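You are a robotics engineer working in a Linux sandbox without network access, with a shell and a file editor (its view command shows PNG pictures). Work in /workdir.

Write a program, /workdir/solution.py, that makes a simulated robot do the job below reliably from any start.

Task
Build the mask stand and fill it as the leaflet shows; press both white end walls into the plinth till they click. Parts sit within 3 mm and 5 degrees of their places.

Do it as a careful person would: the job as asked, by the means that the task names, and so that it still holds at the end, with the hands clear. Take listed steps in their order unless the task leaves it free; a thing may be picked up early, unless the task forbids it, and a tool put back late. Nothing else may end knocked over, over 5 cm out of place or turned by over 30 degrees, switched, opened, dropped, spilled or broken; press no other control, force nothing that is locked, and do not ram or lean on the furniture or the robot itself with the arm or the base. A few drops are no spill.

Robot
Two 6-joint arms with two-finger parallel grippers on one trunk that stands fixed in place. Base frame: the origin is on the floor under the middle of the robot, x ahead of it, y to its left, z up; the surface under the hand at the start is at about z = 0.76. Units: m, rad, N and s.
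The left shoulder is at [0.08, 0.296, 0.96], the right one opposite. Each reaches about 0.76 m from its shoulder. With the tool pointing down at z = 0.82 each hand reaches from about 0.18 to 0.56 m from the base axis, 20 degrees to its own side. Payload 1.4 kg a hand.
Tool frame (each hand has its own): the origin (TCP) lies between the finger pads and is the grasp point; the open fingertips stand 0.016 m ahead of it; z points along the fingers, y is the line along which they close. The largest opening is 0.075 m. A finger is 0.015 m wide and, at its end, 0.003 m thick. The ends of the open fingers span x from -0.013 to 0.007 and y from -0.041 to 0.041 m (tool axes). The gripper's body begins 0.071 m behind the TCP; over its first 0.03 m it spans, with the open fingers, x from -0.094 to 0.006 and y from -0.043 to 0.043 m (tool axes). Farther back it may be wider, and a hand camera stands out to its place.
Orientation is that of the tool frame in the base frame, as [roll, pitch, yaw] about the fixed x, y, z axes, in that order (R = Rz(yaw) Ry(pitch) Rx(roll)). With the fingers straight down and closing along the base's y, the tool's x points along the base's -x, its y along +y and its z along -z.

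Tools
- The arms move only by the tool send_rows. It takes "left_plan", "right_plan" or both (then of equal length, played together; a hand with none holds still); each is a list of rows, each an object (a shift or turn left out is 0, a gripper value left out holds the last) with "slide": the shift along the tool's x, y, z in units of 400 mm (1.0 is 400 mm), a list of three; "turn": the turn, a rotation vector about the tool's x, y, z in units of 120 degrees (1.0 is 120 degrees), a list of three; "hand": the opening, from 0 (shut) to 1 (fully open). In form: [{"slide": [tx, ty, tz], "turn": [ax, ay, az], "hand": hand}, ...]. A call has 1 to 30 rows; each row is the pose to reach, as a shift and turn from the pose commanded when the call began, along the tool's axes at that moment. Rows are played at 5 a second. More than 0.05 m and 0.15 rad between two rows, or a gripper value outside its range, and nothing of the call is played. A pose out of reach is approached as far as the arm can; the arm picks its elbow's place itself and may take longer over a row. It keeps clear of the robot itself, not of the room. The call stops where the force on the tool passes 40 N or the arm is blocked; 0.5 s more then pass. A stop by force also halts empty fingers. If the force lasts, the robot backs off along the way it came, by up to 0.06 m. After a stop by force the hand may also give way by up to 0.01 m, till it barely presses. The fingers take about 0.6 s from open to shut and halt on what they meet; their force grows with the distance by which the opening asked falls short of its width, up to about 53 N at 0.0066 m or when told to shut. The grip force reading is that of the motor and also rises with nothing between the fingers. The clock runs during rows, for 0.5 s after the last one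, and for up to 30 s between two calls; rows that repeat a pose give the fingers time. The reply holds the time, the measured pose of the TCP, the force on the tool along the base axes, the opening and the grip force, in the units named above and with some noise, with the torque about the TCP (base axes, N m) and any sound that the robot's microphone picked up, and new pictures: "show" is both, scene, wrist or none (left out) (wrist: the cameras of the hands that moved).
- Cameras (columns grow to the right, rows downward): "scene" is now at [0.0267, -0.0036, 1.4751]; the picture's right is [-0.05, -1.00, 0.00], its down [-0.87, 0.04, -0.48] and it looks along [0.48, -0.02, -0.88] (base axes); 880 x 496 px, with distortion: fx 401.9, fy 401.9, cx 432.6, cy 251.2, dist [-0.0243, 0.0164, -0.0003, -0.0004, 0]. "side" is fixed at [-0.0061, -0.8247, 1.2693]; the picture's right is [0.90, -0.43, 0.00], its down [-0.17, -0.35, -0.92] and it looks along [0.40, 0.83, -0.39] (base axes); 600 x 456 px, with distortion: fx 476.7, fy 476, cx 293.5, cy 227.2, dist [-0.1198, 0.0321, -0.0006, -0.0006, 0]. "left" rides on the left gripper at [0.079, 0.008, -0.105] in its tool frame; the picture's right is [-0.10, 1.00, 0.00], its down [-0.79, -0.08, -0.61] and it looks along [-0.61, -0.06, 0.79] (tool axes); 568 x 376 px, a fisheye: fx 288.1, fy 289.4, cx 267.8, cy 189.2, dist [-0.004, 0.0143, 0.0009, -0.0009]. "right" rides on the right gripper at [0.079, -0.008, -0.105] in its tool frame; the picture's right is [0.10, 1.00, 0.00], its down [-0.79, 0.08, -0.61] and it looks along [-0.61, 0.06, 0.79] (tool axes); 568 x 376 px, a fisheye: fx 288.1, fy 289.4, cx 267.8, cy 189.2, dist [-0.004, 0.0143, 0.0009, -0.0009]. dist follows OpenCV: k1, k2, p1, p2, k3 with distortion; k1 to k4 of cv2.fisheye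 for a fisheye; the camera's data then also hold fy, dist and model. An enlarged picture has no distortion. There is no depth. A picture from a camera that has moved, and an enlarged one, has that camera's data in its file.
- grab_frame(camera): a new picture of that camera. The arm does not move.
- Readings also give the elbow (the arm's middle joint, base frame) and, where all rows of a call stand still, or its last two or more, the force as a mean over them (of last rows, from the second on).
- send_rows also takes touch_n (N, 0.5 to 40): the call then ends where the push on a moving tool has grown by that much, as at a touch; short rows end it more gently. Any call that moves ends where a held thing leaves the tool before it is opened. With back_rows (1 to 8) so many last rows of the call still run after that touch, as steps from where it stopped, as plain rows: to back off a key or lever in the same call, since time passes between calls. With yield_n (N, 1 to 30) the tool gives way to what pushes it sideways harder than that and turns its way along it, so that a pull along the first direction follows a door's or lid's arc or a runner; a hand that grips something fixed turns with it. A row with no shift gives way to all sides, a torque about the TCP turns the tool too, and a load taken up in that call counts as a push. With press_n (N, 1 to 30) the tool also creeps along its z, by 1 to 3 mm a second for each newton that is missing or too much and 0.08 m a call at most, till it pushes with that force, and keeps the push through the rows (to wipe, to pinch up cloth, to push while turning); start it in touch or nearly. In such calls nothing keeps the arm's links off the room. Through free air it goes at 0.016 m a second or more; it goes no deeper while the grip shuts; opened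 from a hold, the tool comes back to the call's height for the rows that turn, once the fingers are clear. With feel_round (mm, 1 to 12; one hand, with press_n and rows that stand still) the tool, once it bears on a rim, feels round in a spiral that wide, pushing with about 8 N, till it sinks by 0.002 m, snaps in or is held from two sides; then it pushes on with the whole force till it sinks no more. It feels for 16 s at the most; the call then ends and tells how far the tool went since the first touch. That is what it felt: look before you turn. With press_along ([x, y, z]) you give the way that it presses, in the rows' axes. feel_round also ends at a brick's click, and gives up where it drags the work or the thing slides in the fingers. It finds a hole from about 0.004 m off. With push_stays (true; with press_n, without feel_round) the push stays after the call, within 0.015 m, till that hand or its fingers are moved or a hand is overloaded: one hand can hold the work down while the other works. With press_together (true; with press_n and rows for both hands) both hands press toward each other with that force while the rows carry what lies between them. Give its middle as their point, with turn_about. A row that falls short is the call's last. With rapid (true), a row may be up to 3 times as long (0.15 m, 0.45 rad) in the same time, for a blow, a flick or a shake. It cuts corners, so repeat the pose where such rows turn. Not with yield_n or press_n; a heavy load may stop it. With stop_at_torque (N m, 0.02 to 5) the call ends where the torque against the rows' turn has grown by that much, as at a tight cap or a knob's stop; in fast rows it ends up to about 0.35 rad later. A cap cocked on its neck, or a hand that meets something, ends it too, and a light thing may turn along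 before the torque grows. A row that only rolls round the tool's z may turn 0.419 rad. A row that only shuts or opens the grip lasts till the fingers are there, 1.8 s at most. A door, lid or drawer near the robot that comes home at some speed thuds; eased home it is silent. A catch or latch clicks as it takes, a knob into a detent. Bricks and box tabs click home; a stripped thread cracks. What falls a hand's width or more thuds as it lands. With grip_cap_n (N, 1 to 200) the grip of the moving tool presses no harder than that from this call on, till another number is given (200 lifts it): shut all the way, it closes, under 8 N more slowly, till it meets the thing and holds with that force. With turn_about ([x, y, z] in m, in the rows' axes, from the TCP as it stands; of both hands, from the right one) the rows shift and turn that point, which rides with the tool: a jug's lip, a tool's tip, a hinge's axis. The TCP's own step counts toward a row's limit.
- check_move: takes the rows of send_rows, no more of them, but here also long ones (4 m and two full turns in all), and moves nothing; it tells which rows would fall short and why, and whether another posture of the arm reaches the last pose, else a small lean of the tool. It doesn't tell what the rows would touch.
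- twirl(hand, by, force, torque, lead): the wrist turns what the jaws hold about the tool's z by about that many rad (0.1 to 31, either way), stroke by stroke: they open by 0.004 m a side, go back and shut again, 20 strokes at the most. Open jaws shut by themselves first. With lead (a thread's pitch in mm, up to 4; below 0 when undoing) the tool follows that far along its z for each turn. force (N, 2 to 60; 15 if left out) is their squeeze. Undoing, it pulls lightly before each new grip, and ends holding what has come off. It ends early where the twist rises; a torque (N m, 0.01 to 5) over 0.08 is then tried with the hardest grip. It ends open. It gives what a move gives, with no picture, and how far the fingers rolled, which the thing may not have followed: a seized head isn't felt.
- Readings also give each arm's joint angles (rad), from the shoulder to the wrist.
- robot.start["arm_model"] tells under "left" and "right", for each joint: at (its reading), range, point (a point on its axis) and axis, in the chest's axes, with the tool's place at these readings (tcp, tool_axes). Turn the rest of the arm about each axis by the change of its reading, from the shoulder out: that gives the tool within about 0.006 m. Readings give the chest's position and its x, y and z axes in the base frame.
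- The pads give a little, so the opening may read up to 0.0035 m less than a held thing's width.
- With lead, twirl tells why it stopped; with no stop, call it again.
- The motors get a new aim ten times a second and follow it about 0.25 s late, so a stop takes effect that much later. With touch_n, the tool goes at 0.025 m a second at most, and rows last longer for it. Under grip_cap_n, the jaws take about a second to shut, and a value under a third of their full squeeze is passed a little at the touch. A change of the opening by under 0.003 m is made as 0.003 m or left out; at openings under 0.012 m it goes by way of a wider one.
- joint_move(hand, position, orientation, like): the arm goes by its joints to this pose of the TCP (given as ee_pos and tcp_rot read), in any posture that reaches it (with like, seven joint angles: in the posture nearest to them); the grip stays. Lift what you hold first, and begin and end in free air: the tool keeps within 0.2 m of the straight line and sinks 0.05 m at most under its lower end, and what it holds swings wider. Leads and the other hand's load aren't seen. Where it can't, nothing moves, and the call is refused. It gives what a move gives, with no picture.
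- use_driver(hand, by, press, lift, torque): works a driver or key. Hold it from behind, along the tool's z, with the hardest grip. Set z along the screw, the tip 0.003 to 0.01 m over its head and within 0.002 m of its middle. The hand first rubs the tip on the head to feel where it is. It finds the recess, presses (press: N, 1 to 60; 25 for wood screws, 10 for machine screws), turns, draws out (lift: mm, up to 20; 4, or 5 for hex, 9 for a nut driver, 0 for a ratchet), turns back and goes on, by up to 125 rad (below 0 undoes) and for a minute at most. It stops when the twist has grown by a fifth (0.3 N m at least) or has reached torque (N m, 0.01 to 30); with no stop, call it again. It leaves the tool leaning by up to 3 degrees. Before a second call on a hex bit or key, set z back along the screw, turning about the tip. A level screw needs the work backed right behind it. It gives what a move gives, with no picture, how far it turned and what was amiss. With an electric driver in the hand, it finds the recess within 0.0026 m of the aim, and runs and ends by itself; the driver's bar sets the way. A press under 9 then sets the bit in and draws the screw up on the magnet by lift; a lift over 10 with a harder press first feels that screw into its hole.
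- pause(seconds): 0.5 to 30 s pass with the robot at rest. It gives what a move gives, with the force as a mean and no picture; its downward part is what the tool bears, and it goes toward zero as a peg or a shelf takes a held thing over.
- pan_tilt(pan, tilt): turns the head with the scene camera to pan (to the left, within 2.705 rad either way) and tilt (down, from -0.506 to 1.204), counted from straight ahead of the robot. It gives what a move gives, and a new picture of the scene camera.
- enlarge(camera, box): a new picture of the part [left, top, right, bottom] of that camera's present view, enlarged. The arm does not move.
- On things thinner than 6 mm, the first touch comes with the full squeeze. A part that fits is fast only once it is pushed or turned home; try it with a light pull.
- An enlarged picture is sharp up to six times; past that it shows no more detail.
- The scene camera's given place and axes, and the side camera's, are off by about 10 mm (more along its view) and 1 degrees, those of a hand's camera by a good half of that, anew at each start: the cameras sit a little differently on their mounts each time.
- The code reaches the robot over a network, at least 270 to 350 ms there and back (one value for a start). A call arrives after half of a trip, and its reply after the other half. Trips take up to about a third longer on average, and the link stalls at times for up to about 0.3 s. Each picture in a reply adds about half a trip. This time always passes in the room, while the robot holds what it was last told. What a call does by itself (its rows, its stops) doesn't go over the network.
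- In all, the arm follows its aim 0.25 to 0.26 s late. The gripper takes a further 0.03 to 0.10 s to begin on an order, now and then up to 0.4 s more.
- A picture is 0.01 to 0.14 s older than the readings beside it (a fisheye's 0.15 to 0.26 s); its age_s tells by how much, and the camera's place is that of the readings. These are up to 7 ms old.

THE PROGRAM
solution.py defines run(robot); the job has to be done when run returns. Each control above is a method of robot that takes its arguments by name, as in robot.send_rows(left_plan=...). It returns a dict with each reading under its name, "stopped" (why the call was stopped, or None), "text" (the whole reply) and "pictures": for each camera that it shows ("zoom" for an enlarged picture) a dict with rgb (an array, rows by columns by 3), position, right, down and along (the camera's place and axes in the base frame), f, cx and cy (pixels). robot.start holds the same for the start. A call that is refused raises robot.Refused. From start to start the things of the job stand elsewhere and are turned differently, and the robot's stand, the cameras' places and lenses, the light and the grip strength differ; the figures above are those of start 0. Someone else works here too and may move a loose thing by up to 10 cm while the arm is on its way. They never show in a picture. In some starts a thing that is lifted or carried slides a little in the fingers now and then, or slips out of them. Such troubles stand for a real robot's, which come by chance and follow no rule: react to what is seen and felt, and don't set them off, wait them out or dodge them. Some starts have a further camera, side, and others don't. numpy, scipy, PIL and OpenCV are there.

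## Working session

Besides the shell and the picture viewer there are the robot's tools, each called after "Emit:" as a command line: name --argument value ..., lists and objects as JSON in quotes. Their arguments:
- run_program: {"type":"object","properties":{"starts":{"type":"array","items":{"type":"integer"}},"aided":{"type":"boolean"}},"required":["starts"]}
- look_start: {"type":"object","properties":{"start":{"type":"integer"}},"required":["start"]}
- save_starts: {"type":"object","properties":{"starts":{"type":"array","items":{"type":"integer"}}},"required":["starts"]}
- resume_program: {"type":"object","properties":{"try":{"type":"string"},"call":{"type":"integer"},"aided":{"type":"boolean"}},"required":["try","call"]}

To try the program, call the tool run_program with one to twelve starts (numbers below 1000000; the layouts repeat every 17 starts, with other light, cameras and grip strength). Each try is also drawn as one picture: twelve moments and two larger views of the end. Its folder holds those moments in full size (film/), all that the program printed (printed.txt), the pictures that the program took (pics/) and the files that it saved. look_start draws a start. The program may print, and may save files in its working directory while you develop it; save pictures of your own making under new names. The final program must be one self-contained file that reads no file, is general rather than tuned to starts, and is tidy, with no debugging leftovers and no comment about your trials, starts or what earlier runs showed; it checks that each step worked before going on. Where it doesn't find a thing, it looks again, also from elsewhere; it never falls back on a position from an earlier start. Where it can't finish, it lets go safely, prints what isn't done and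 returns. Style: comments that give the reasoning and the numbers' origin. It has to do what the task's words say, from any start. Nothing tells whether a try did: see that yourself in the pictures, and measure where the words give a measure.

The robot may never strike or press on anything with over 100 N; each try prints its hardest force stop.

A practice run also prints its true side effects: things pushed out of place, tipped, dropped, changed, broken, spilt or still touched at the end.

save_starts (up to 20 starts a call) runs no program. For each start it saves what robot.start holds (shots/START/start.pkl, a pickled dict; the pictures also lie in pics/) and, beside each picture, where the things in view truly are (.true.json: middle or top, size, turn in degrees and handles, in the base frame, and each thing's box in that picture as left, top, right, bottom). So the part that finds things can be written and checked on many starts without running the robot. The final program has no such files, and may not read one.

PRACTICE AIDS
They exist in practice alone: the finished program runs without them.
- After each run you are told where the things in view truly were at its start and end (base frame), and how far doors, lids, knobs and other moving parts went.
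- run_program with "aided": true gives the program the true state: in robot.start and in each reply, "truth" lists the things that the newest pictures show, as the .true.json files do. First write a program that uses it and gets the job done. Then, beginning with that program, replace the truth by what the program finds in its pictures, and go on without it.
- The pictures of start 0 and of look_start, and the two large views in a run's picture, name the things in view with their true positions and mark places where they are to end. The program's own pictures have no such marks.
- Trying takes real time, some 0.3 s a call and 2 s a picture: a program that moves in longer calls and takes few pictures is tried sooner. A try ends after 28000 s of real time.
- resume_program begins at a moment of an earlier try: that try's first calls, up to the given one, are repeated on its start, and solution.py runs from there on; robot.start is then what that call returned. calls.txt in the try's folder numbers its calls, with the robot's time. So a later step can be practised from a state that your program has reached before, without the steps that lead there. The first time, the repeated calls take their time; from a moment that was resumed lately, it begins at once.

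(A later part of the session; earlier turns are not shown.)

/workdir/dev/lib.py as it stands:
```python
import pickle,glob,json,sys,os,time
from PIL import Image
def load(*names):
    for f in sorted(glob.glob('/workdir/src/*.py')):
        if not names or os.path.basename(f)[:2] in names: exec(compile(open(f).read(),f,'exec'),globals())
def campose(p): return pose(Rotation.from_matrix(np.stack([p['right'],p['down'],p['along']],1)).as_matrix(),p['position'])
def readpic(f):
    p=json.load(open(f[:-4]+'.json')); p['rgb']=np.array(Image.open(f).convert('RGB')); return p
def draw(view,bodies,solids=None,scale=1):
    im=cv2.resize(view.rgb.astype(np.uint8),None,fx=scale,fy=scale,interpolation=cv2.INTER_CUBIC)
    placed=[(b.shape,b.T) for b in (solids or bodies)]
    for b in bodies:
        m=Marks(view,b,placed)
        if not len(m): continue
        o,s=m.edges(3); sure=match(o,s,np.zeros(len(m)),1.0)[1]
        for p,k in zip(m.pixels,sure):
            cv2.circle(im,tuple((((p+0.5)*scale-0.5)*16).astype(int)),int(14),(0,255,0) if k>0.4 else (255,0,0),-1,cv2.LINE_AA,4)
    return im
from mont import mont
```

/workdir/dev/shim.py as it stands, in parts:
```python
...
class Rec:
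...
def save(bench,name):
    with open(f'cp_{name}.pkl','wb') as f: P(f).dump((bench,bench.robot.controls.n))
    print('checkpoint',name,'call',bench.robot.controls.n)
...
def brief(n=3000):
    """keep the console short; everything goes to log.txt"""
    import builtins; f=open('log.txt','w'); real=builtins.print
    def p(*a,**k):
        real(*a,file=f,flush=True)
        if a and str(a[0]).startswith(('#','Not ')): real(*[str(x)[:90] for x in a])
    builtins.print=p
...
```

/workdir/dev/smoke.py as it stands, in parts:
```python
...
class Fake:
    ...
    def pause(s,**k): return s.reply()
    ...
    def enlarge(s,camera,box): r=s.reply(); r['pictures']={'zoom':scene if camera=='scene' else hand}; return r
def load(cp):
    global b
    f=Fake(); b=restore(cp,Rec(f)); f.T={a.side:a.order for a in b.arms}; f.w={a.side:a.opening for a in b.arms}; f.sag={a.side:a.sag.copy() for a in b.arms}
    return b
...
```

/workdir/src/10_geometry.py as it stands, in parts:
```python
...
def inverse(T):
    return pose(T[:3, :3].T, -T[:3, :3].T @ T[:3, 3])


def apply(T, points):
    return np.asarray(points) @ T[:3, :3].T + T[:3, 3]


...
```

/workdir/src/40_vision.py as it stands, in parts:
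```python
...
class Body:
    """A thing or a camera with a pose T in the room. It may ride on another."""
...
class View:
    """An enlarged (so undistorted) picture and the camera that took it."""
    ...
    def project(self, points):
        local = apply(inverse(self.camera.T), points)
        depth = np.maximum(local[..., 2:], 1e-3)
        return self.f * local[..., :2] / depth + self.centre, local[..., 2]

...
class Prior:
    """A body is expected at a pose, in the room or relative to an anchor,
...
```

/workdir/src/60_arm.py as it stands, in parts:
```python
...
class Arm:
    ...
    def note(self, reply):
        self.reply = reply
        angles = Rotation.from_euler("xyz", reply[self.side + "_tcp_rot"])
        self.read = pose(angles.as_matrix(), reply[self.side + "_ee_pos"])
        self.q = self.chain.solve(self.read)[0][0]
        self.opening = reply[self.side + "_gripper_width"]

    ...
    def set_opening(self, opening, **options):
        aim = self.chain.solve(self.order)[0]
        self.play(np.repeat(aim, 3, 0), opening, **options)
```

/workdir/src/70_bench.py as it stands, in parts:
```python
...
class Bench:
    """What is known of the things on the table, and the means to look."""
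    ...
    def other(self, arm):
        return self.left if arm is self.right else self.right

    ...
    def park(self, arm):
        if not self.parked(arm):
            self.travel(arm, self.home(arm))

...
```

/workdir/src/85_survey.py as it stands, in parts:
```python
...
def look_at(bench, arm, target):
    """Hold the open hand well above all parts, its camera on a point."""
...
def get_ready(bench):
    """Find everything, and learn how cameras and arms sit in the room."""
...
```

View /workdir/v/a.png

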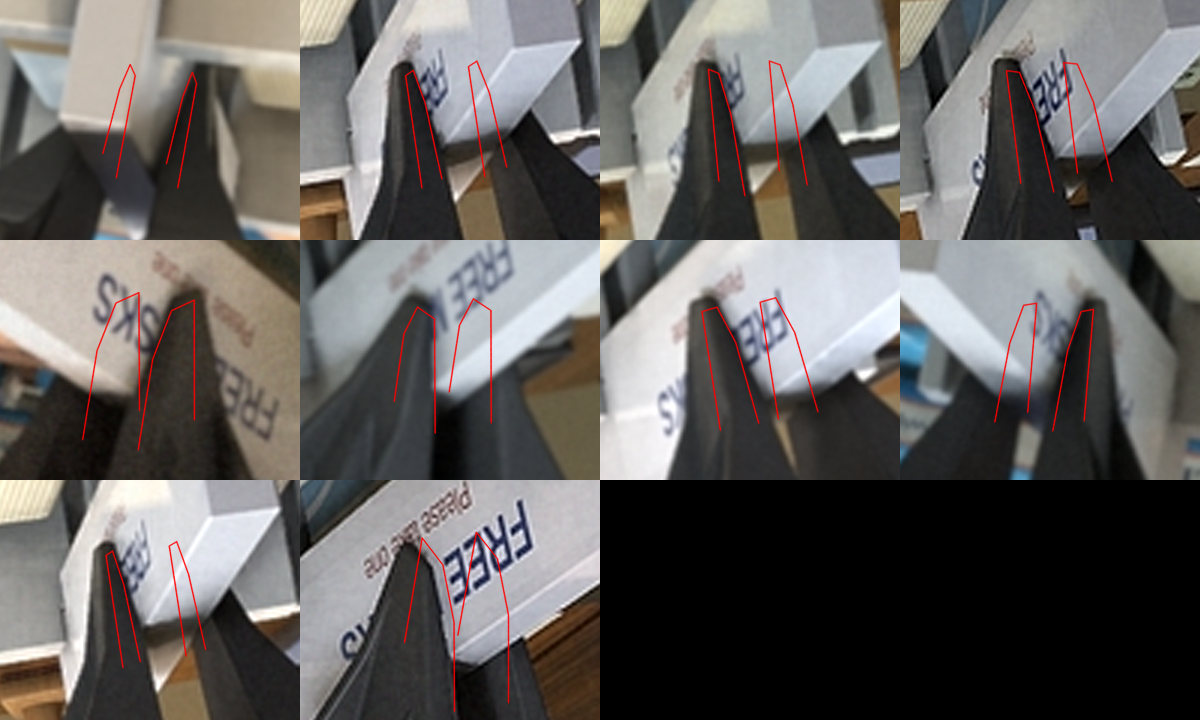

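```bash
cd /workdir; cat src/87_fingertips.py; sed -n 55,81p src/50_clearance.py
```

```text
# --------------------------------------------- working with the fingertips

# The shut fingers in the tool's frame: they stand 2 mm further out than open
# ones, and are 5 mm thick together at their end and a third more for each
# millimetre behind it.
SHUT_FINGERS = np.vstack([FINGER_SIDE + 2 * MM * Z + np.outer(
    side * (2.5 * MM + (16 * MM - FINGER_SIDE[:, 2]) / 6), Y) for side in (-1, 1)])
FINGER_RIDGES = np.array(list(product((0, 0.37), (-1 / 6, 1 / 6), [1])))  # towards the end
TIP = np.array([1.5, 0, 18]) * MM
HARDEST_PRESS = 37  # N as the arm reads it; the robot stops at 40


def touching(turns, spot, normal, among=True):
    """Poses of the hand, so turned, that have their fingertips over a spot and
    just touch the plane through it. Only some points of the fingers may count."""
    heights = (SHUT_FINGERS - TIP) @ turns[:, :3, :3].transpose(0, 2, 1) @ normal
    hands = turns.copy()
    hands[:, :3, 3] = (spot - turns[:, :3, :3] @ TIP
                       - np.outer(np.where(among, heights, 0).min(1), normal))
    return hands


def choose_finger(bench, wall):
    """The free arm that can best press on a wall, and its hand's pose. Off the
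    middle it takes up to twice the force, so the notch is the best place."""
    ways = []
    for y, z, along, yaws in ((0, 120, 8, (0, 180)), (-28, 130, 15, range(0, 360, 45)),
                              (28, 130, 15, range(0, 360, 45))):
        leans = np.array(list(product(along * np.arange(-2, 3), range(-45, 46, 15), yaws)))
        hands = wall.T @ touching(np.array([spin(X, a) @ spin(Y, b) @ spin(Z, c) @ DOWN
                                            for a, b, c in leans * DEG]),
                                  np.array([0, y, z]) * MM, Z)
        for arm in (arm for arm in bench.arms if not arm.load):
            obstacles = bench.obstacles(arm, [wall], parked=True)
            # The farther out an arm has to reach, the softer it is.
            costs = (abs(y) / 10 + (leans[:, 0] / 1.5 / along) ** 2 + (leans[:, 1] / 25) ** 2
                     + np.linalg.norm(wall.T[:2, 3] - arm.chain.shoulder[:2]) / 0.05 + sum(
                         awkwardness(arm, at(z=z) @ hands, 0, obstacles) for z in (0.002, 0.03)))
            ways += [(cost, arm, hand) for cost, hand in zip(costs, hands) if cost < np.inf]
    if not ways:
        raise Trouble(f"no hand can press on the {wall.name}")
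    return min(ways, key=lambda way: way[0])[1:]


def press_down(bench, arm, most):
    """Press straight down, 4 N harder each time, till a click is heard or the
    hand reads the most that is allowed. Returns the force that was reached."""
    rest, (turns, give) = arm.q + arm.sag, arm.bend(-Z, apply(arm.hand, TIP))
    heard = len(bench.robot.sounds)
    # What the aim leads by, in newtons; up to a third of that is lost on the way.
    lead, felt, longest = 0, 0, min(1.5 * most, 0.19 / np.linalg.norm(give))
    while felt < most - 1.5 and lead < longest and "snap" not in bench.robot.sounds[heard:]:
        more = 4 if lead else 12
        if (lead + more) * turns[1] > 0.19:
            # A shoulder that trails by more counts as blocked, and is stopped
            # half a second later. If a click is owing, the rest comes at once.
            if bench.robot.latched == 2:
                break
            more = np.inf
        more = min(more, most - felt, longest - lead + 0.1)
        try:
            arm.play(rest + np.outer(lead + more * np.array([0.5, 1, 1, 1, 1]), turns))
        except Trouble:
            arm.regain()
            lead, felt = 0, felt + 0.8 * more
            break
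        lead, felt = lead + more, np.linalg.norm(arm.reply[arm.side + "_contact_force"])
        print("push", arm.side, round(lead), round(felt))
    arm.play(rest + np.outer(np.linspace(lead, 0, 5)[1:], turns))
    return felt


def press_on(bench, wall, most):
    """Press on a wall with shut fingers. Returns the force that was reached."""
    if wall.T is None:
        raise Trouble("the plinth is not to be seen")
    arm, hand = choose_finger(bench, wall)
    spot = inverse(wall.T) @ hand
    bench.park(bench.other(arm))
    bench.travel(arm, at(z=0.025) @ hand, 0)
    bench.look(arm, [bench.plinth, wall], bench.with_plinth(wall))
    # The fingers settle 6 mm over the wall's top, and creep down from there.
    hover = at(z=wall.shape.high[2] + 0.006 - apply(spot, TIP)[2]) @ wall.T @ spot
    for allowed in (0.7, 1.0, 1.3):
        arm.glide(hover, 0.005)
        if np.linalg.norm(gap(hover, arm.hand)[:2]) < allowed * MM:
            break
    arm.creep(arm.joints(line(arm.hand, at(z=-0.003) @ wall.T @ spot, 0.002, 0.01)))
    print("touch", arm.side, apply(spot, TIP) / MM, spot[:3, 2], gap(wall.T @ spot, arm.hand)[:3] / MM)
    resting = arm.hand
    force = press_down(bench, arm, most)
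    arm.creep(arm.joints(line(resting, at(z=0.025) @ resting, 0.005, 0.01)))
    print("again", wall.name, arm.side[0], force)
    return force


def click_walls(bench, anyway=False):
    """See to it that both walls have clicked and stay so.

    A nudge at a wall's top can spring its catch. That is heard but can't be
    seen, so after a pop both walls are in doubt. A wall is cleared by a click;
    or, as a click may go unheard, by staying silent under a much harder press
    than it took at first.
    """
    robot, doubtful = bench.robot, bench.walls
    if robot.latched == 2 and not anyway:
        return
    # While one hand is full, the other may be too far off to succeed.
    for attempt in range(2 if any(arm.load for arm in bench.arms) else 6):
        for wall in doubtful:
            robot.sounds.clear()
            ample, force = min(wall.click_force + 8, HARDEST_PRESS - 4), 0
            try:
                force = press_on(bench, wall, HARDEST_PRESS if attempt else ample + 3)
            except Trouble as trouble:
                print("trouble", trouble)
                with suppress(Trouble):
                    survey(bench)
            if "snap" in robot.sounds and wall.click_force == np.inf:
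                wall.click_force = force or HARDEST_PRESS
            if "pop" in robot.sounds:
                doubtful = bench.walls
            firm = attempt and force > ample and wall.click_force < np.inf
            if robot.sounds[-1] == "snap" if robot.sounds else firm:
                doubtful = [other for other in doubtful if other is not wall]
            if robot.latched == 2 and (attempt or not anyway):
                return
        if robot.latched == 2 or not doubtful:
            robot.latched = 2
            return
    raise Trouble("the walls don't both click")


def lying(bench, part):
    """The board's far edge, the pose of a lying bundle as seen from there,
    and the two lower corners of its foot, the nearer one first. Top and foot
    are alike, so the side towards the board is taken for the foot."""
    edge, middle = bench.board.T @ at(BOARD.high[0]), at(*part.shape.middle)
    T = max((inverse(edge) @ part.T @ middle @ flip @ inverse(middle)
             for flip in [at()] + [spin(axis, np.pi) for axis in (X, Y, Z)]),
            key=lambda T: T[0, 2] - T[2, 0] + T[0, 0] + T[2, 2])
    part.T = edge @ T
    corners = apply(T, part.shape.high * [[1, -1, 0], [1, 1, 0]])
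    return edge, T, corners[np.argsort(corners[:, 0])]


# A stroke of the fingers: the spot on a bundle's side where they bear and that
# side's normal, the poses that the bundle goes through, and the force in each.
Stroke = namedtuple("Stroke", "spot normal poses forces")
CLAMP = 4  # N, several times its weight, keeps a bundle between edge and fingers


def shove(bench, part):
    """The stroke that lays a bundle square to the board's far edge and just
    beyond it. Where the leaflet leaves no room, it goes sideways instead."""
    edge, T, corners = lying(bench, part)
    long, yaw = part.shape.high[1], heading(T[:3, 1]) - 90 * DEG
    # A bar that is pushed near one end turns about the far third of its length.
    pivot = np.array([0.3, 0.7]) @ corners
    ahead = max(0.008 - pivot[0], 0)
    goal = at(ahead) @ turned_about(pivot, Z, -yaw) @ T
    lever = long ** 2 / 3 * yaw / max(goal[0, 3] - T[0, 3], MM)
    spot, normal = np.clip(lever, 0.02 - long, long - 0.02) * Y, -Z
    leaflet = bench.leaflet
    if leaflet.T is not None and Boxes.riding(edge @ goal, part.shape.bounds).clearance(
            Boxes.riding(leaflet.T, LEAFLET.bounds))[0] < 0.003:
        sheet, own = (apply(inverse(edge), thing.corners)[:, 1] for thing in (leaflet, part))
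        side = np.copysign(1, own.mean() - sheet.mean())  # the leaflet's nearer end
        far = min((side * sheet).max() + 0.012 - (side * own).min(), 0.09)
        goal = T @ at(y=side * far)
        spot, normal = part.shape.middle - side * long * Y, -side * Y
    poses = edge @ np.array([T] + line(T, goal, 0.003, 0.03))
    return Stroke(spot, normal, poses, np.zeros((len(poses), 3)))


def tip_up(bench, part):
    """The stroke that draws a bundle's foot square against the board's edge
    and tips it over that, to 75 degrees at first."""
    edge, T, corners = lying(bench, part)
    rise, yaw = np.arcsin(T[2, 2]), heading(T[:3, 1]) - 90 * DEG
    slide = max(corners[0, 0] - BOARD_THICK * MM * np.tan(rise), 0)
    poses = [T] + line(T, at(-slide) @ T, 0.003, 1)
    poses += [turned_about(corners[0] - slide * X, Z, -angle) @ poses[-1]
              for angle in np.linspace(0, yaw, int(abs(yaw) / 0.02) + 2)[1:]]
    tipping = [spin(Y, -angle) @ poses[-1] for angle in np.linspace(0, 75 * DEG - rise, 30)]
    sizes = CLAMP * np.r_[np.zeros(len(poses)), np.linspace(0, 1, 5), np.ones(30)]
    poses = np.array(poses + tipping[:1] * 5 + tipping)
    # The fingers bear 15 mm below the upper face; less where the bundle leans
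    # on the leaflet and leaves them little room. To save reach, they bear up to
    # an eighth of its length off the middle, towards the nearer shoulder; any
    # more, and its other end slides down the edge.
    aside = min(apply(inverse(part.T), [arm.chain.shoulder for arm in bench.arms])[:, 1], key=abs)
    spot = np.array([-MM - 0.01 * np.sin(rise), np.clip(aside / 5, *part.shape.bounds[:, 1] / 4),
                     part.shape.high[2]])
    towards = -unit((poses @ at(*spot))[:, :3, 3] * [1, 0, 1]) @ edge[:3, :3].T
    return Stroke(spot, Z, edge @ poses, sizes[:, None] * towards)


def next_stroke(bench, part):
    _, T, corners = lying(bench, part)
    print("lying", corners.ravel() / MM, T[:3, 2])
    on_board = corners[0, 0] < 0 and corners[0, 2] > -BOARD_THICK * MM / 2
    return shove if on_board or abs(T[0, 1]) > np.sin(16 * DEG) else tip_up


def stroking(part, stroke, T, turns):
    """The poses of the hand, so turned, while the bundle is in a pose."""
    turns = inverse(T) @ turns
    beside = ((SHUT_FINGERS - TIP) @ turns[:, 0, :3].T).T + stroke.spot[0] > part.shape.low[0]
    return T @ touching(turns, stroke.spot, stroke.normal, beside)


def hand_turns(bench, part):
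    """For each arm, ways to turn its hand that lean away from its shoulder."""
    return {arm: np.array([
        spin(Z, heading(part.T[:3, 3] - arm.chain.shoulder) + swing * DEG)
        @ spin(Y, -tilt * DEG) @ spin(Z, yaw * DEG) @ DOWN for swing, tilt, yaw in product(
            range(-45, 46, 15), range(0, 61, 3), range(-90, 91, 15))]) for arm in bench.arms}


def choose_stroker(bench, part, stroke, choices):
    """The arm for a stroke, and how its hand is turned throughout. It has to
    lean forward to reach, but fingers that overhang the bundle's upper edge at
    a slope near 40 degrees slide over it. They may brush the leaflet, which is
    light enough to give way."""
    found, first = [], stroke.poses[0]
    body = np.vstack([HAND_BODY, HAND_CAMERA])
    for arm, turns in choices.items():
        obstacles = bench.obstacles(arm, [part], parked=True)
        firm = bench.obstacles(arm, [part, bench.leaflet], parked=True)
        ridges = FINGER_RIDGES @ (inverse(first) @ turns)[:, :3, :3].transpose(0, 2, 1)
        slope = np.arctan2(ridges @ stroke.normal, ridges @ X).max(1).clip(0)
        costs = (slope / (25 * DEG)) ** 4 + awkwardness(
            arm, stroking(part, stroke, first, turns) @ at(z=-0.04), 0, obstacles, -0.005)
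        for T in stroke.poses[np.linspace(0, len(stroke.poses) - 1, 5).astype(int)]:
            can = np.isfinite(costs)
            if can.any():
                hands = stroking(part, stroke, T, turns[can])
                room = Boxes.riding(hands, body).clearance(Boxes.riding(T, part.shape.bounds))
                costs[can] += np.where(room > 0.006, (
                    awkwardness(arm, hands, 0, firm, -MM)
                    + awkwardness(arm, hands, 0, obstacles, -0.025) / 3) / 3, np.inf)
        found.append((costs.min(), arm, turns[costs.argmin()], slope[costs.argmin()]))
    cost, arm, turn, slope = min(found, key=lambda way: way[0])
    print("stroker", arm.side, "%.1f" % cost, turn[:3, 2], turn[:3, 0], "slope %.0f" % (slope / DEG))
    if cost == np.inf:
        raise Trouble(f"no hand can get at the lying {part.name}")
    return arm, turn[None]


def size_up(bench, arm, part):
    """Fit a bundle that is being tipped, and may be ten degrees off. Its foot
    bears on the board's edge, so it can only turn about that and slide on it."""
    views = [bench.hand_view(arm), bench.head_view(part.corners, 30)]
    hand = Prior(arm.camera, arm.camera.T, 2, 0.5)
    for deg, tries in ((7, 300), (2, 60)):
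        T = lying(bench, part)[1]
        x, _, z = apply(inverse(T), T[1, 3] * Y)
        part.T = part.T @ at(z=z)
        fit = Fit(views, bench.things, bench.things, [part, arm.camera],
                  [hand, Prior(part, part.T, (2, 2, 0.3), (0.3, deg, 1), about=at(x))], tries)
    print("sized", "%d %.2f" % fit.support(part))
    return fit.shows(part, 0.65)


def set_upright(bench, arm, part, aim):
    """Go on tipping by sight, from the joints' present aim. The bundle will
    stand up to 13 mm over the edge. It falls back from 4 degrees outward, and
    also on the rebound from 1 degree inward; so it is left a degree short."""
    for _ in range(5):
        if not size_up(bench, arm, part):
            return
        edge, T, corners = lying(bench, part)
        short = np.arctan2(T[0, 2], T[2, 2]) - DEG
        tip = apply(inverse(edge) @ arm.hand, TIP)
        print("short", round(short / DEG, 1), corners.ravel() / MM, apply(inverse(T), tip) / MM)
        if not 1.5 * DEG < abs(short) < 45 * DEG:
            return
        short *= 0.85  # it goes easier towards the end
        turns = [spin(Y, -angle) for angle in np.linspace(0, short, int(abs(short) / 0.03) + 3)]
        q = arm.joints([shifted(arm.hand, edge[:3, :3] @ (apply(R, tip) - tip)) for R in turns])
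        arm.creep(aim + q - q[0], aim)
        aim, part.T = aim + q[-1] - q[0], edge @ turns[-1] @ T


def make_stroke(bench, part):
    kind = next_stroke(bench, part)
    arm, turn = choose_stroker(bench, part, kind(bench, part), hand_turns(bench, part))

    def over_start(height):
        """The hand's pose so high over a spot 4 mm beside the stroke's start."""
        stroke = kind(bench, part)
        return shifted(stroking(part, stroke, part.T, turn)[0],
                       0.004 * part.T[:3, :3] @ stroke.normal + height * Z)

    bench.park(bench.other(arm))
    bench.travel(arm, way_out(arm, over_start(0.015), 0, bench.obstacles(arm), 0.035), 0)
    bench.confirm(arm, part)
    if next_stroke(bench, part) is not kind:
        return
    # The tremor that settles the hand must not shake the leaflet, or a bundle
    # that leans on it sinks. So the hand settles 15 mm up and creeps from there.
    for allowed in (1.5, 2, 3):
        # The looks may show that the arm has less reach than its readings tell.
        hinge = unit(np.cross(part.T[:3, 3] - arm.chain.shoulder, Z))
        turn = choose_stroker(bench, part, kind(bench, part), {arm: np.array(
            [spin(hinge, lean * DEG) @ turn[0] for lean in range(0, 10, 2)])})[1]
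        arm.glide(over_start(0.015), 0.005)
        bench.look(arm, [part], part.corners)
        print("start", gap(over_start(0.015), arm.hand)[:3] / MM, part.T[:3, 2])
        if np.linalg.norm(gap(over_start(0.015), arm.hand)[:2]) < allowed * MM:
            break
    # Friction may hold a stretched arm several millimetres too high.
    height = 0
    for _ in range(3):
        arm.creep(arm.joints(line(arm.hand, over_start(height), 0.002, 0.01)))
        above = gap(over_start(0), arm.hand)[2]
        print("start0", gap(over_start(0), arm.hand)[:3] / MM, arm.q[2])
        if above < 2 * MM:
            break
        height -= min(above, 5 * MM)
    stroke = kind(bench, part)
    hands = np.vstack([stroking(part, stroke, T, turn) for T in stroke.poses])
    q = arm.joints(hands) + arm.bend(stroke.forces, apply(arm.hand, TIP))[0]
    arm.creep(q)
    print("end", gap(hands[-1], arm.hand)[:3] / MM)
    part.T = stroke.poses[-1]
    # Fingers that have slipped off have sprung away by their lead.
    if kind is tip_up and apart(hands[-1], arm.hand)[0] < 0.018:
        set_upright(bench, arm, part, q[-1])
    clear = shifted(arm.hand, 0.01 * part.T[:3, :3] @ stroke.normal)
    arm.creep(arm.joints([arm.hand] * 2 + line(arm.hand, clear, 0.001, 1)))
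    arm.creep(arm.joints(line(clear, way_out(arm, clear, 0, bench.obstacles(arm), 0.035), 0.005, 1)))
    part.T = None
    survey(bench)
    identify(bench, bench.leaflet, bench.head_view())


def stand_up(bench, part):
    """A bundle that lies flat is too big for the fingers. It is stood up
    against the 10 mm step at the board's far edge."""
    for _ in range(6):
        if part.T is not None and part.T[2, 2] < 0.7:
            make_stroke(bench, part)
    if part.T is None or part.T[2, 2] < 0.7:
        raise Trouble(f"the {part.name} does not stand up")

    def clearance(self, fixed, enough=0.04):
        """For each moment, the least gap to a fixed set of boxes, by the
        separating-axis test. Gaps over `enough` aren't told apart."""
        least = np.full(len(self.middles), enough)
        between = fixed.middles[0] - self.middles[:, :, None]
        local = np.einsum("nabi,bij->nabj", between, fixed.axes[0])
        rough = (np.linalg.norm(np.maximum(abs(local) - fixed.halves[0], 0), axis=3)
                 - np.linalg.norm(self.halves, axis=2)[..., None])
        n, a, b = np.nonzero(rough < enough)
        A = self.axes[n, a].transpose(0, 2, 1)
        B = fixed.axes[0, b].transpose(0, 2, 1)
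        crossed = np.cross(A[:, :, None], B[:, None]).reshape(-1, 9, 3)
        ways = unit(np.concatenate([A, B, crossed], 1))
        gaps = abs(ways @ between[n, a, b, :, None])
        for axes, halves in ((A, self.halves[n, a]), (B, fixed.halves[0, b])):
            gaps -= abs(ways @ axes.transpose(0, 2, 1)) @ halves[..., None]
        gaps[np.linalg.norm(ways, axis=2) < 0.5] = -1
        np.minimum.at(least, n, gaps.max((1, 2), initial=-1))
        return least

    def crossed(self, points, eye):
        """As crossed_boxes, for the boxes of the first moment."""
        local = np.einsum("bpi,bij->bpj", np.vstack([eye, points])
                          - self.middles[0, :, None], self.axes[0])
        ends = np.stack([-self.halves[0], self.halves[0]], 1)
        return crossed_boxes(ends, local[:, 1:], local[:, :1])
```

```bash
cd /workdir/dev; cat > x5.py <<'EOF'
import sys; sys.path.insert(0,'/workdir/dev')
import shim; from shim import *
def run(robot):
    brief(); rec=Rec(robot); b=Bench(rec); get_ready(b); out=[]
    for arm,side in ((b.right,-1),(b.left,1)):
        look_at(b,arm,apply(b.board.T,[-.08,side*.03-.06,0]))
        for w in (.075,.055,.035,.015,0,.035,.075):
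            arm.set_opening(w); arm.note(rec.pause(seconds=.8))
            p=rec.enlarge(camera=arm.side,box=b.HAND_BOX)['pictures']['zoom']
            out.append(dict(side=arm.side,w=w,opening=arm.opening,pic=p,mount=arm.mount,given=arm.given_mount))
        # touch the board with open fingers at several slants
        b.park(b.other(arm))
    pickle.dump(out,open('out.pkl','wb'))
EOF
cp x5.py ../solution.py
```

```text
(no output)
```

Emit:
run_program --starts '[1932,1916,1912,1915,1907]'

```text
start 1932: the program ran to its end; ended at 152 s after 62 calls; force stops 0; side effects: none; picture: runs/063_start1932/film.png
truly, at the start (base frame, m): green panel middle [0.4, 0.168, 0.794], turned -90.0 degrees; orange panel middle [0.455, 0.168, 0.8], turned -90.0 degrees; blue panel middle [0.51, 0.168, 0.806], turned -90.0 degrees; yellow mask bundle middle [0.576, 0.219, 0.813], turned 97.0 degrees; blue mask bundle middle [0.637, 0.165, 0.817], turned -90.0 degrees; header rail middle [0.698, -0.184, 0.773], turned 106.0 degrees; grooved end wall middle [0.455, -0.26, 0.836], turned -90.0 degrees; grooved end wall middle [0.455, -0.345, 0.836], turned -90.0 degrees; mask stand plinth middle [0.475, -0.08, 0.782], turned -90.0 degrees; wet wipe pack middle [0.434, 0.438, 0.785], turned -40.0 degrees; grey parts board middle [0.515, -0.07, 0.773], turned -90.0 degrees; travel wipe sachet middle [0.453, 0.488, 0.815], turned -78.0 degrees
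truly, at the end (base frame, m): green panel middle [0.4, 0.168, 0.794], turned -90.0 degrees; orange panel middle [0.455, 0.168, 0.8], turned -90.0 degrees; blue panel middle [0.51, 0.168, 0.806], turned -90.0 degrees; yellow mask bundle middle [0.576, 0.219, 0.813], turned 97.0 degrees; blue mask bundle middle [0.637, 0.165, 0.817], turned -90.0 degrees; header rail middle [0.698, -0.184, 0.773], turned 106.0 degrees; grooved end wall middle [0.455, -0.26, 0.836], turned -90.0 degrees; grooved end wall middle [0.455, -0.345, 0.836], turned -90.0 degrees; mask stand plinth middle [0.475, -0.08, 0.782], turned -90.0 degrees; grey parts board middle [0.515, -0.07, 0.773], turned -90.0 degrees; kitchen scale tare button middle [0.654, -0.605, 0.779], slid to -0.0 (shut 0.0, open 0.002)
truly, parts that move: kitchen scale tare button slides from 0 (shut) to 2 (open) mm: -0 at the start, -0 to -0 on the way, -0 at the end

start 1916: the program ran to its end; ended at 157 s after 64 calls; force stops 0; side effects: none; picture: runs/063_start1916/film.png
truly, at the start (base frame, m): green panel middle [0.3, 0.217, 0.794], turned -90.0 degrees; orange panel middle [0.355, 0.217, 0.8], turned -90.0 degrees; blue panel middle [0.41, 0.217, 0.806], turned -90.0 degrees; yellow mask bundle middle [0.612, 0.021, 0.784], turned -91.0 degrees; blue mask bundle middle [0.499, 0.218, 0.817], turned -111.0 degrees; header rail middle [0.607, -0.221, 0.766], turned 85.0 degrees; grooved end wall middle [0.355, -0.21, 0.836], turned -90.0 degrees; grooved end wall middle [0.355, -0.295, 0.836], turned -90.0 degrees; mask stand plinth middle [0.375, -0.03, 0.782], turned -90.0 degrees; travel wipe sachet middle [0.353, 0.538, 0.815], turned -78.0 degrees; wet wipe pack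 middle [0.334, 0.488, 0.785], turned -40.0 degrees; grey parts board middle [0.415, -0.02, 0.773], turned -90.0 degrees; wet wipe pack middle [0.414, 0.559, 0.785], turned -37.0 degrees; travel wipe sachet middle [0.283, 0.666, 0.766], turned -126.0 degrees; travel wipe sachet middle [0.303, 0.697, 0.778], turned -114.0 degrees; wet wipe pack middle [0.502, 0.509, 0.836], turned -7.0 degrees
truly, at the end (base frame, m): green panel middle [0.3, 0.217, 0.794], turned -90.0 degrees; orange panel middle [0.355, 0.217, 0.8], turned -90.0 degrees; blue panel middle [0.41, 0.217, 0.806], turned -90.0 degrees; yellow mask bundle middle [0.612, 0.021, 0.784], turned -91.0 degrees; blue mask bundle middle [0.499, 0.218, 0.817], turned -111.0 degrees; header rail middle [0.607, -0.221, 0.766], turned 85.0 degrees; grooved end wall middle [0.355, -0.21, 0.836], turned -90.0 degrees; grooved end wall middle [0.355, -0.295, 0.836], turned -90.0 degrees; mask stand plinth middle [0.375, -0.03, 0.782], turned -90.0 degrees; grey parts board middle [0.415, -0.02, 0.773], turned -90.0 degrees; kitchen scale tare button middle [0.554, -0.555, 0.779], slid to -0.0 (shut 0.0, open 0.002); kitchen scale middle [0.64, -0.5, 0.769], turned -90.0 degrees; packing card middle [0.5, -0.71, 0.76], turned -86.0 degrees
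truly, parts that move: kitchen scale tare button slides from 0 (shut) to 2 (open) mm: -0 at the start, -0 to -0 on the way, -0 at the end

start 1912: the program ran to its end; ended at 155 s after 62 calls; force stops 0; side effects: none; picture: runs/063_start1912/film.png
truly, at the start (base frame, m): green panel middle [0.35, 0.167, 0.794], turned -90.0 degrees; orange panel middle [0.405, 0.167, 0.8], turned -90.0 degrees; blue panel middle [0.46, 0.167, 0.806], turned -90.0 degrees; yellow mask bundle middle [0.54, 0.211, 0.813], turned -91.0 degrees; blue mask bundle middle [0.609, 0.068, 0.817], turned -106.0 degrees; header rail middle [0.653, -0.268, 0.766], turned 87.0 degrees; grooved end wall middle [0.405, -0.26, 0.836], turned -90.0 degrees; grooved end wall middle [0.405, -0.345, 0.836], turned -90.0 degrees; mask stand plinth middle [0.425, -0.08, 0.782], turned -90.0 degrees; travel wipe sachet middle [0.403, 0.488, 0.815], turned -78.0 degrees; wet wipe pack middle [0.384, 0.438, 0.785], turned -40.0 degrees; grey parts board middle [0.465, -0.07, 0.773], turned -90.0 degrees; travel wipe sachet middle [0.333, 0.616, 0.766], turned -126.0 degrees; wet wipe pack middle [0.464, 0.509, 0.785], turned -37.0 degrees; travel wipe sachet middle [0.353, 0.647, 0.778], turned -114.0 degrees; wet wipe pack middle [0.552, 0.459, 0.836], turned -7.0 degrees
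truly, at the end (base frame, m): green panel middle [0.35, 0.167, 0.794], turned -90.0 degrees; orange panel middle [0.405, 0.167, 0.8], turned -90.0 degrees; blue panel middle [0.46, 0.167, 0.806], turned -90.0 degrees; yellow mask bundle middle [0.54, 0.211, 0.813], turned -91.0 degrees; blue mask bundle middle [0.609, 0.068, 0.817], turned -106.0 degrees; header rail middle [0.653, -0.268, 0.766], turned 87.0 degrees; grooved end wall middle [0.405, -0.26, 0.836], turned -90.0 degrees; grooved end wall middle [0.405, -0.345, 0.836], turned -90.0 degrees; mask stand plinth middle [0.425, -0.08, 0.782], turned -90.0 degrees; grey parts board middle [0.465, -0.07, 0.773], turned -90.0 degrees; kitchen scale tare button middle [0.604, -0.605, 0.779], slid to -0.0 (shut 0.0, open 0.002); kitchen scale middle [0.69, -0.55, 0.769], turned -90.0 degrees; packing card middle [0.55, -0.76, 0.76], turned -86.0 degrees
truly, parts that move: kitchen scale tare button slides from 0 (shut) to 2 (open) mm: -0 at the start, -0 to -0 on the way, -0 at the end

start 1915: the program ran to its end; ended at 155 s after 63 calls; force stops 0; side effects: none; picture: runs/063_start1915/film.png
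truly, at the start (base frame, m): green panel middle [0.4, 0.167, 0.794], turned -90.0 degrees; orange panel middle [0.455, 0.167, 0.8], turned -90.0 degrees; blue panel middle [0.51, 0.167, 0.806], turned -90.0 degrees; yellow mask bundle middle [0.576, 0.219, 0.813], turned 97.0 degrees; blue mask bundle middle [0.637, 0.165, 0.817], turned -90.0 degrees; header rail middle [0.697, -0.185, 0.773], turned 106.0 degrees; grooved end wall middle [0.455, -0.26, 0.836], turned -90.0 degrees; grooved end wall middle [0.455, -0.345, 0.836], turned -90.0 degrees; mask stand plinth middle [0.475, -0.08, 0.782], turned -90.0 degrees; grey parts board middle [0.515, -0.07, 0.773], turned -90.0 degrees; wet wipe pack middle [0.434, 0.438, 0.785], turned -40.0 degrees; travel wipe sachet middle [0.453, 0.488, 0.815], turned -78.0 degrees
truly, at the end (base frame, m): green panel middle [0.4, 0.167, 0.794], turned -90.0 degrees; orange panel middle [0.455, 0.167, 0.8], turned -90.0 degrees; blue panel middle [0.51, 0.167, 0.806], turned -90.0 degrees; yellow mask bundle middle [0.576, 0.219, 0.813], turned 97.0 degrees; blue mask bundle middle [0.637, 0.165, 0.817], turned -90.0 degrees; header rail middle [0.697, -0.185, 0.773], turned 106.0 degrees; grooved end wall middle [0.455, -0.26, 0.836], turned -90.0 degrees; grooved end wall middle [0.455, -0.345, 0.836], turned -90.0 degrees; mask stand plinth middle [0.475, -0.08, 0.782], turned -90.0 degrees; grey parts board middle [0.515, -0.07, 0.773], turned -90.0 degrees; kitchen scale tare button middle [0.654, -0.605, 0.779], slid to -0.0 (shut 0.0, open 0.002)
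truly, parts that move: kitchen scale tare button slides from 0 (shut) to 2 (open) mm: -0 at the start, -0 to -0 on the way, -0 at the end

start 1907: the program ran to its end; ended at 156 s after 64 calls; force stops 0; side effects: none; picture: runs/063_start1907/film.png
truly, at the start (base frame, m): green panel middle [0.3, 0.267, 0.794], turned -90.0 degrees; orange panel middle [0.355, 0.267, 0.8], turned -90.0 degrees; blue panel middle [0.41, 0.267, 0.806], turned -90.0 degrees; yellow mask bundle middle [0.495, 0.056, 0.813], turned 75.0 degrees; blue mask bundle middle [0.558, 0.324, 0.817], turned -98.0 degrees; header rail middle [0.606, -0.063, 0.766], turned 85.0 degrees; grooved end wall middle [0.355, -0.16, 0.836], turned -90.0 degrees; grooved end wall middle [0.355, -0.245, 0.836], turned -90.0 degrees; mask stand plinth middle [0.375, 0.02, 0.782], turned -90.0 degrees; grey parts board middle [0.415, 0.03, 0.773], turned -90.0 degrees; wet wipe pack middle [0.334, 0.538, 0.785], turned -40.0 degrees; travel wipe sachet middle [0.353, 0.588, 0.815], turned -78.0 degrees; wet wipe pack middle [0.502, 0.559, 0.836], turned -7.0 degrees; wet wipe pack middle [0.414, 0.609, 0.785], turned -37.0 degrees
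truly, at the end (base frame, m): green panel middle [0.3, 0.267, 0.794], turned -90.0 degrees; orange panel middle [0.355, 0.267, 0.8], turned -90.0 degrees; blue panel middle [0.41, 0.267, 0.806], turned -90.0 degrees; yellow mask bundle middle [0.495, 0.056, 0.813], turned 75.0 degrees; blue mask bundle middle [0.558, 0.324, 0.817], turned -98.0 degrees; header rail middle [0.606, -0.063, 0.766], turned 85.0 degrees; grooved end wall middle [0.355, -0.16, 0.836], turned -90.0 degrees; grooved end wall middle [0.355, -0.245, 0.836], turned -90.0 degrees; mask stand plinth middle [0.375, 0.02, 0.782], turned -90.0 degrees; grey parts board middle [0.415, 0.03, 0.773], turned -90.0 degrees; kitchen scale tare button middle [0.554, -0.505, 0.779], slid to -0.0 (shut 0.0, open 0.002); packing card middle [0.5, -0.66, 0.76], turned -86.0 degrees; kitchen scale middle [0.64, -0.45, 0.769], turned -90.0 degrees
truly, parts that move: kitchen scale tare button slides from 0 (shut) to 2 (open) mm: -0 at the start, -0 to -0 on the way, -0 at the end
```

```bash
cd /workdir/dev; cat > t82.py <<'EOF'
import sys,glob; from shim import *
O=pickle.load(open('/workdir/runs/063_start1912/out.pkl','rb'))
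ims=[]
for o in O[:6]:
    cam=Body('c',T=o['mount']); v=View(o['pic'],cam)
    im=cv2.resize(v.rgb.astype(np.uint8),None,fx=2,fy=2,interpolation=cv2.INTER_CUBIC)
    im=(255*(im/255.)**.6).astype(np.uint8)
    P=FINGERS.points.copy(); P[:,1]-=np.sign(P[:,1])*(.075-o['opening'])/2
    for p in v.project(P)[0]: cv2.circle(im,tuple(((p*2+.5)*16).astype(int)),12,(255,0,0),-1,cv2.LINE_AA,4)
    c=(v.project(np.array([[0,0,0.]]))[0][0]*2).astype(int); print(o['opening'],im.shape,c)
    ims.append(Image.fromarray(im).crop((c[0]-330,c[1]-90,c[0]+330,c[1]+170)))
o=Image.new('RGB',(1320,780))
for k,i in enumerate(ims): o.paste(i,(k%2*660,k//2*260))
o.save('/workdir/v/a.png')
EOF
python3 t82.py
```

```text
0.075 (1136, 1136, 3) [528 926]
0.055 (1136, 1136, 3) [528 926]
0.0349 (1136, 1136, 3) [528 926]
0.015 (1136, 1136, 3) [528 926]
0.0 (1136, 1136, 3) [528 926]
0.0349 (1136, 1136, 3) [528 926]
```

View /workdir/v/a.png

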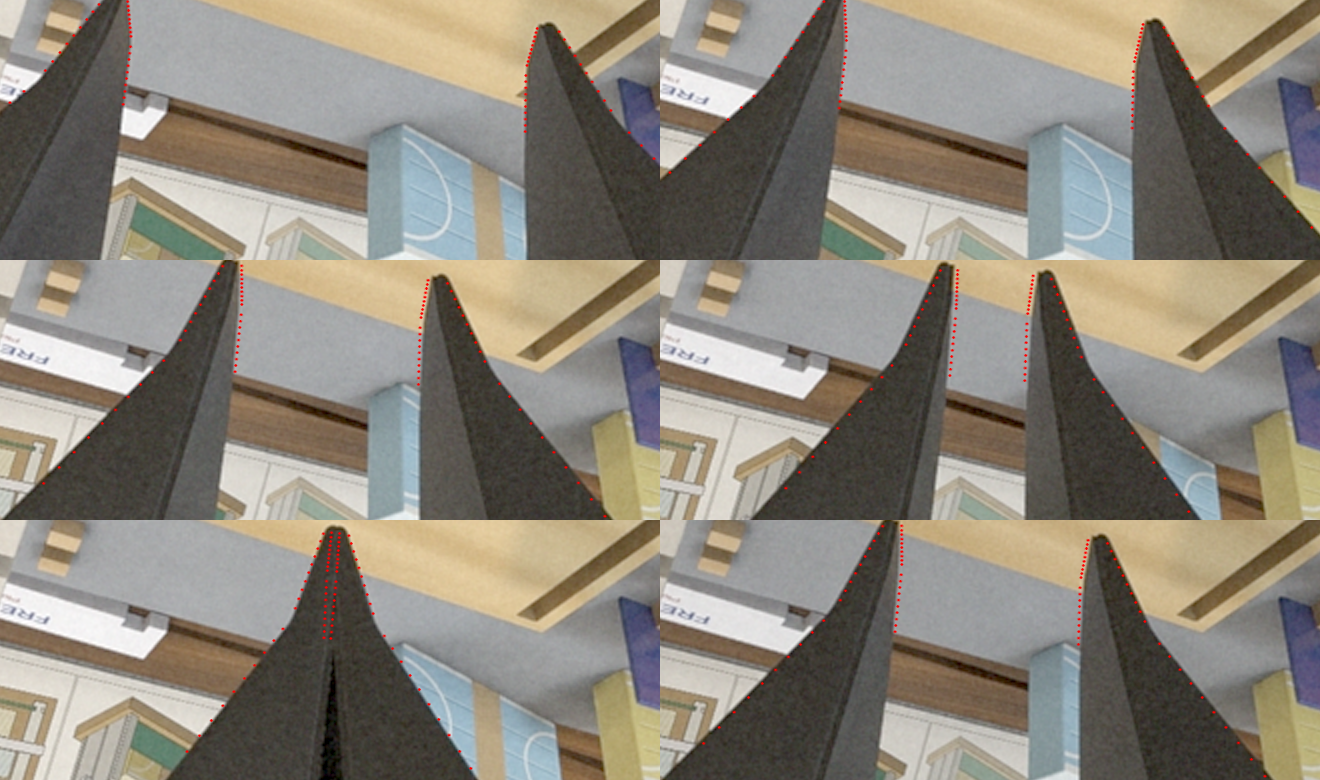

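```bash
cd /workdir/dev; cat > t82.py <<'EOF'
import sys,glob; from shim import *
import copy
def half(side):
    w=copy.copy(FINGERS); k=np.sign(w.points[:,1])==side
    w.points,w.along,w.rank=w.points[k],w.along[k],w.rank[k]; return w
for d in sorted(glob.glob('/workdir/runs/063_*')):
    O=pickle.load(open(d+'/out.pkl','rb'))
    for side in ('right','left'):
        xs,ys=[],[]
        for o in [o for o in O if o['side']==side and o['w']>0]:
            cam=Body('c',T=o['mount']); v=View(o['pic'],cam); g=0
            for s in (-1,1):
                f=Body('f',half(s),at(y=-s*(.075-o['opening'])/2*.975))
                Fit([v],[f],[],[f],[Prior(f,f.T,(.01,1,.01),.001)],20)
                g+=.0375+s*f.T[1,3]
            xs.append(o['opening']/MM); ys.append(g/MM)
        k,c=np.polyfit(xs,ys,1); m=(inverse(o['given'])@o['mount'])[:3,3]/MM
        print(d[-4:],side,'scale %.4f'%(1/k),'depth err %.1f'%(141*(1/k-1)),'res',np.array(ys)-k*np.array(xs)-c,'mount',m)
EOF
python3 t82.py
```

```text
1907 right scale 1.0207 depth err 2.9 res [ 0.04 -0.1  -0.03  0.08 -0.03  0.05] mount [3.67 3.17 6.16]
1907 left scale 1.0226 depth err 3.2 res [ 0.04 -0.09 -0.02  0.06 -0.02  0.04] mount [ 0.44 -1.75  2.49]
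1912 right scale 1.0258 depth err 3.6 res [ 0.   -0.04  0.04 -0.04  0.04 -0.  ] mount [ 3.72 -1.19 -6.68]
1912 left scale 1.0255 depth err 3.6 res [ 0.01 -0.07  0.04 -0.02  0.03  0.01] mount [ 0.3 -3.   2.9]
1915 right scale 1.0297 depth err 4.2 res [ 0.02 -0.1   0.04 -0.01  0.03  0.02] mount [0.78 8.36 0.92]
1915 left scale 1.0268 depth err 3.8 res [-0.02 -0.04  0.08 -0.09  0.08 -0.01] mount [ 4.46 -0.24 12.19]
1916 right scale 1.0252 depth err 3.6 res [ 0.02  0.03 -0.09  0.1  -0.09  0.02] mount [-0.72  0.06  6.14]
1916 left scale 1.0246 depth err 3.5 res [ 0.02  0.   -0.08  0.11 -0.08  0.04] mount [-5.03 -0.18  9.47]
1932 right scale 1.0237 depth err 3.3 res [ 0.    0.03 -0.04  0.04 -0.04  0.  ] mount [ 1.63  0.58 14.23]
1932 left scale 1.0229 depth err 3.2 res [-0.02  0.06 -0.02 -0.   -0.01 -0.01] mount [ 2.05  1.64 -0.32]
```

```bash
cd /workdir/dev; cp -r ../src ../src_bak_063; python3 - <<'EOF'
from ed import *
import numpy as np
for pts in (((7, 1.8, 15.2), (7, 6.4, -11.3), (6, 19, -41)),((6.1, -0.7, 16.2), (-3.8, -0.9, 15.8), (-13, -0.6, 6.8))):
    print([(round(7+(x-7)*1.025,1),round((37.5+y)*1.025-37.5,1),round(16+(z-16)*1.025,1)) for x,y,z in pts])
EOF
cat ed.py; grep -c "can't be seen in the hand" ../runs/05[5-9]*/log.txt ../runs/060*/log.txt | grep -v ":0"; sed -n 1,32p ../src/50_clearance.py; grep -n "shows(\|support(" ../src/*.py | cut -c1-150
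```

```text
[(7.0, 2.8, 15.2), (7.0, 7.5, -12.0), (6.0, 20.4, -42.4)]
[(6.1, 0.2, 16.2), (-4.1, 0.0, 15.8), (-13.5, 0.3, 6.6)]
def sub(path, old, new, count=1):
    path='/workdir/src/'+path; s=open(path).read()
    assert old in s, (path, old[:60])
    open(path,'w').write(s.replace(old,new,count))
def between(path,a,b,new):
    path='/workdir/src/'+path; s=open(path).read(); i=s.index(a); j=s.index(b,i) if b else len(s)
    open(path,'w').write(s[:i]+new+s[j:])


# -------------------------------------------------------------- clearance

def corners_of(boxes):
    return np.array(boxes, float).reshape(-1, 3, 2).transpose(0, 2, 1) * MM


# The hand in its tool frame (mm), taken from pictures of it: the carriage and
# the motor, and the camera with its strut.
HAND_BODY = corners_of([(-94, 6, -45, 45, -92, -71), (-76, -12, -32, 32, -195, -92)])
HAND_CAMERA = corners_of([(-12, 75, -11, 11, -129, -116), (68, 104, -22, 22, -132, -97)])
# The table; and the robot's mast, trunk, crossbeam and arm bases, as far as
# its own guard keeps the hands away from them.
FIXTURES = corners_of([(TABLE_EDGE / MM, 1500, -1500, 1500, 700, TABLE_Z / MM),
                       (-60, 90, -70, 70, 0, 1600), (-60, 120, -130, 130, 0, 1000),
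                       (-60, 100, -300, 300, 0, 900),
                       (0, 125, 265, 335, 0, 1000), (0, 125, -335, -265, 0, 1000)])


def finger_boxes(opening):
    """The two wedge-shaped fingers, in steps."""
    half = opening / 2 / MM
    steps = ((8, 16, -9, 3.5), (0, 8, -14, 5), (-12, 0, -20, 7), (-26, -12, -28, 13),
             (-41, -26, -42, 20), (-56, -41, -65, 25), (-71, -56, -90, 28))
    return corners_of([(x0, 7, *sorted((s * half, s * (half + thick))), z0, z1)
                       for s in (-1, 1) for z0, z1, x0, thick in steps])


def hand_boxes(opening):
    return np.vstack([finger_boxes(opening), HAND_BODY, HAND_CAMERA])

../src/40_vision.py:256:    def support(self, body=None, view=None):
../src/40_vision.py:263:    def shows(self, body, least=0.5):
../src/40_vision.py:264:        count, share = self.support(body)
../src/40_vision.py:269:        each = [self.support(view=view) for view in self.views]
../src/70_bench.py:196:                        [Prior(camera, arm.given_mount, (6, 6, 10), 0.6)], 0).support()[1]
../src/70_bench.py:213:            count, share = fit.support()
../src/70_bench.py:289:        arm.saw_hand_at(arm.camera.T @ inverse(arm.mount), fit.support()[1] > 0.5)
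../src/70_bench.py:299:        count, share = fit.support(part, fit.views[0])
../src/70_bench.py:300:        if not fit.shows(part) or count > 40 and share < 0.3:
../src/85_survey.py:23:        (count, share), (odds, hue) = fit.support(), search.judge(thing.T)
../src/85_survey.py:96:            count, share = fit.support()
../src/85_survey.py:97:            if share > 0.6 or count < 30 or fit.shows(thing, 0.6):
../src/87_fingertips.py:264:    print("sized", "%d %.2f" % fit.support(part))
../src/87_fingertips.py:265:    return fit.shows(part, 0.65)
../src/90_steps.py:70:    if not any(bench.look(arm, [], arm.load.corners, loose).shows(arm.load, 0.6)
../src/90_steps.py:138:        if fit.shows(arm.load) and fit.shows(bench.plinth):
../src/90_steps.py:295:        print("seat", part.name, "%d %.2f" % fit.support(part), gap(part.place, inverse(bench.plinth.T) @ part.T) / np.repeat([
../src/90_steps.py:296:        if fit.shows(part, 0.6):
```

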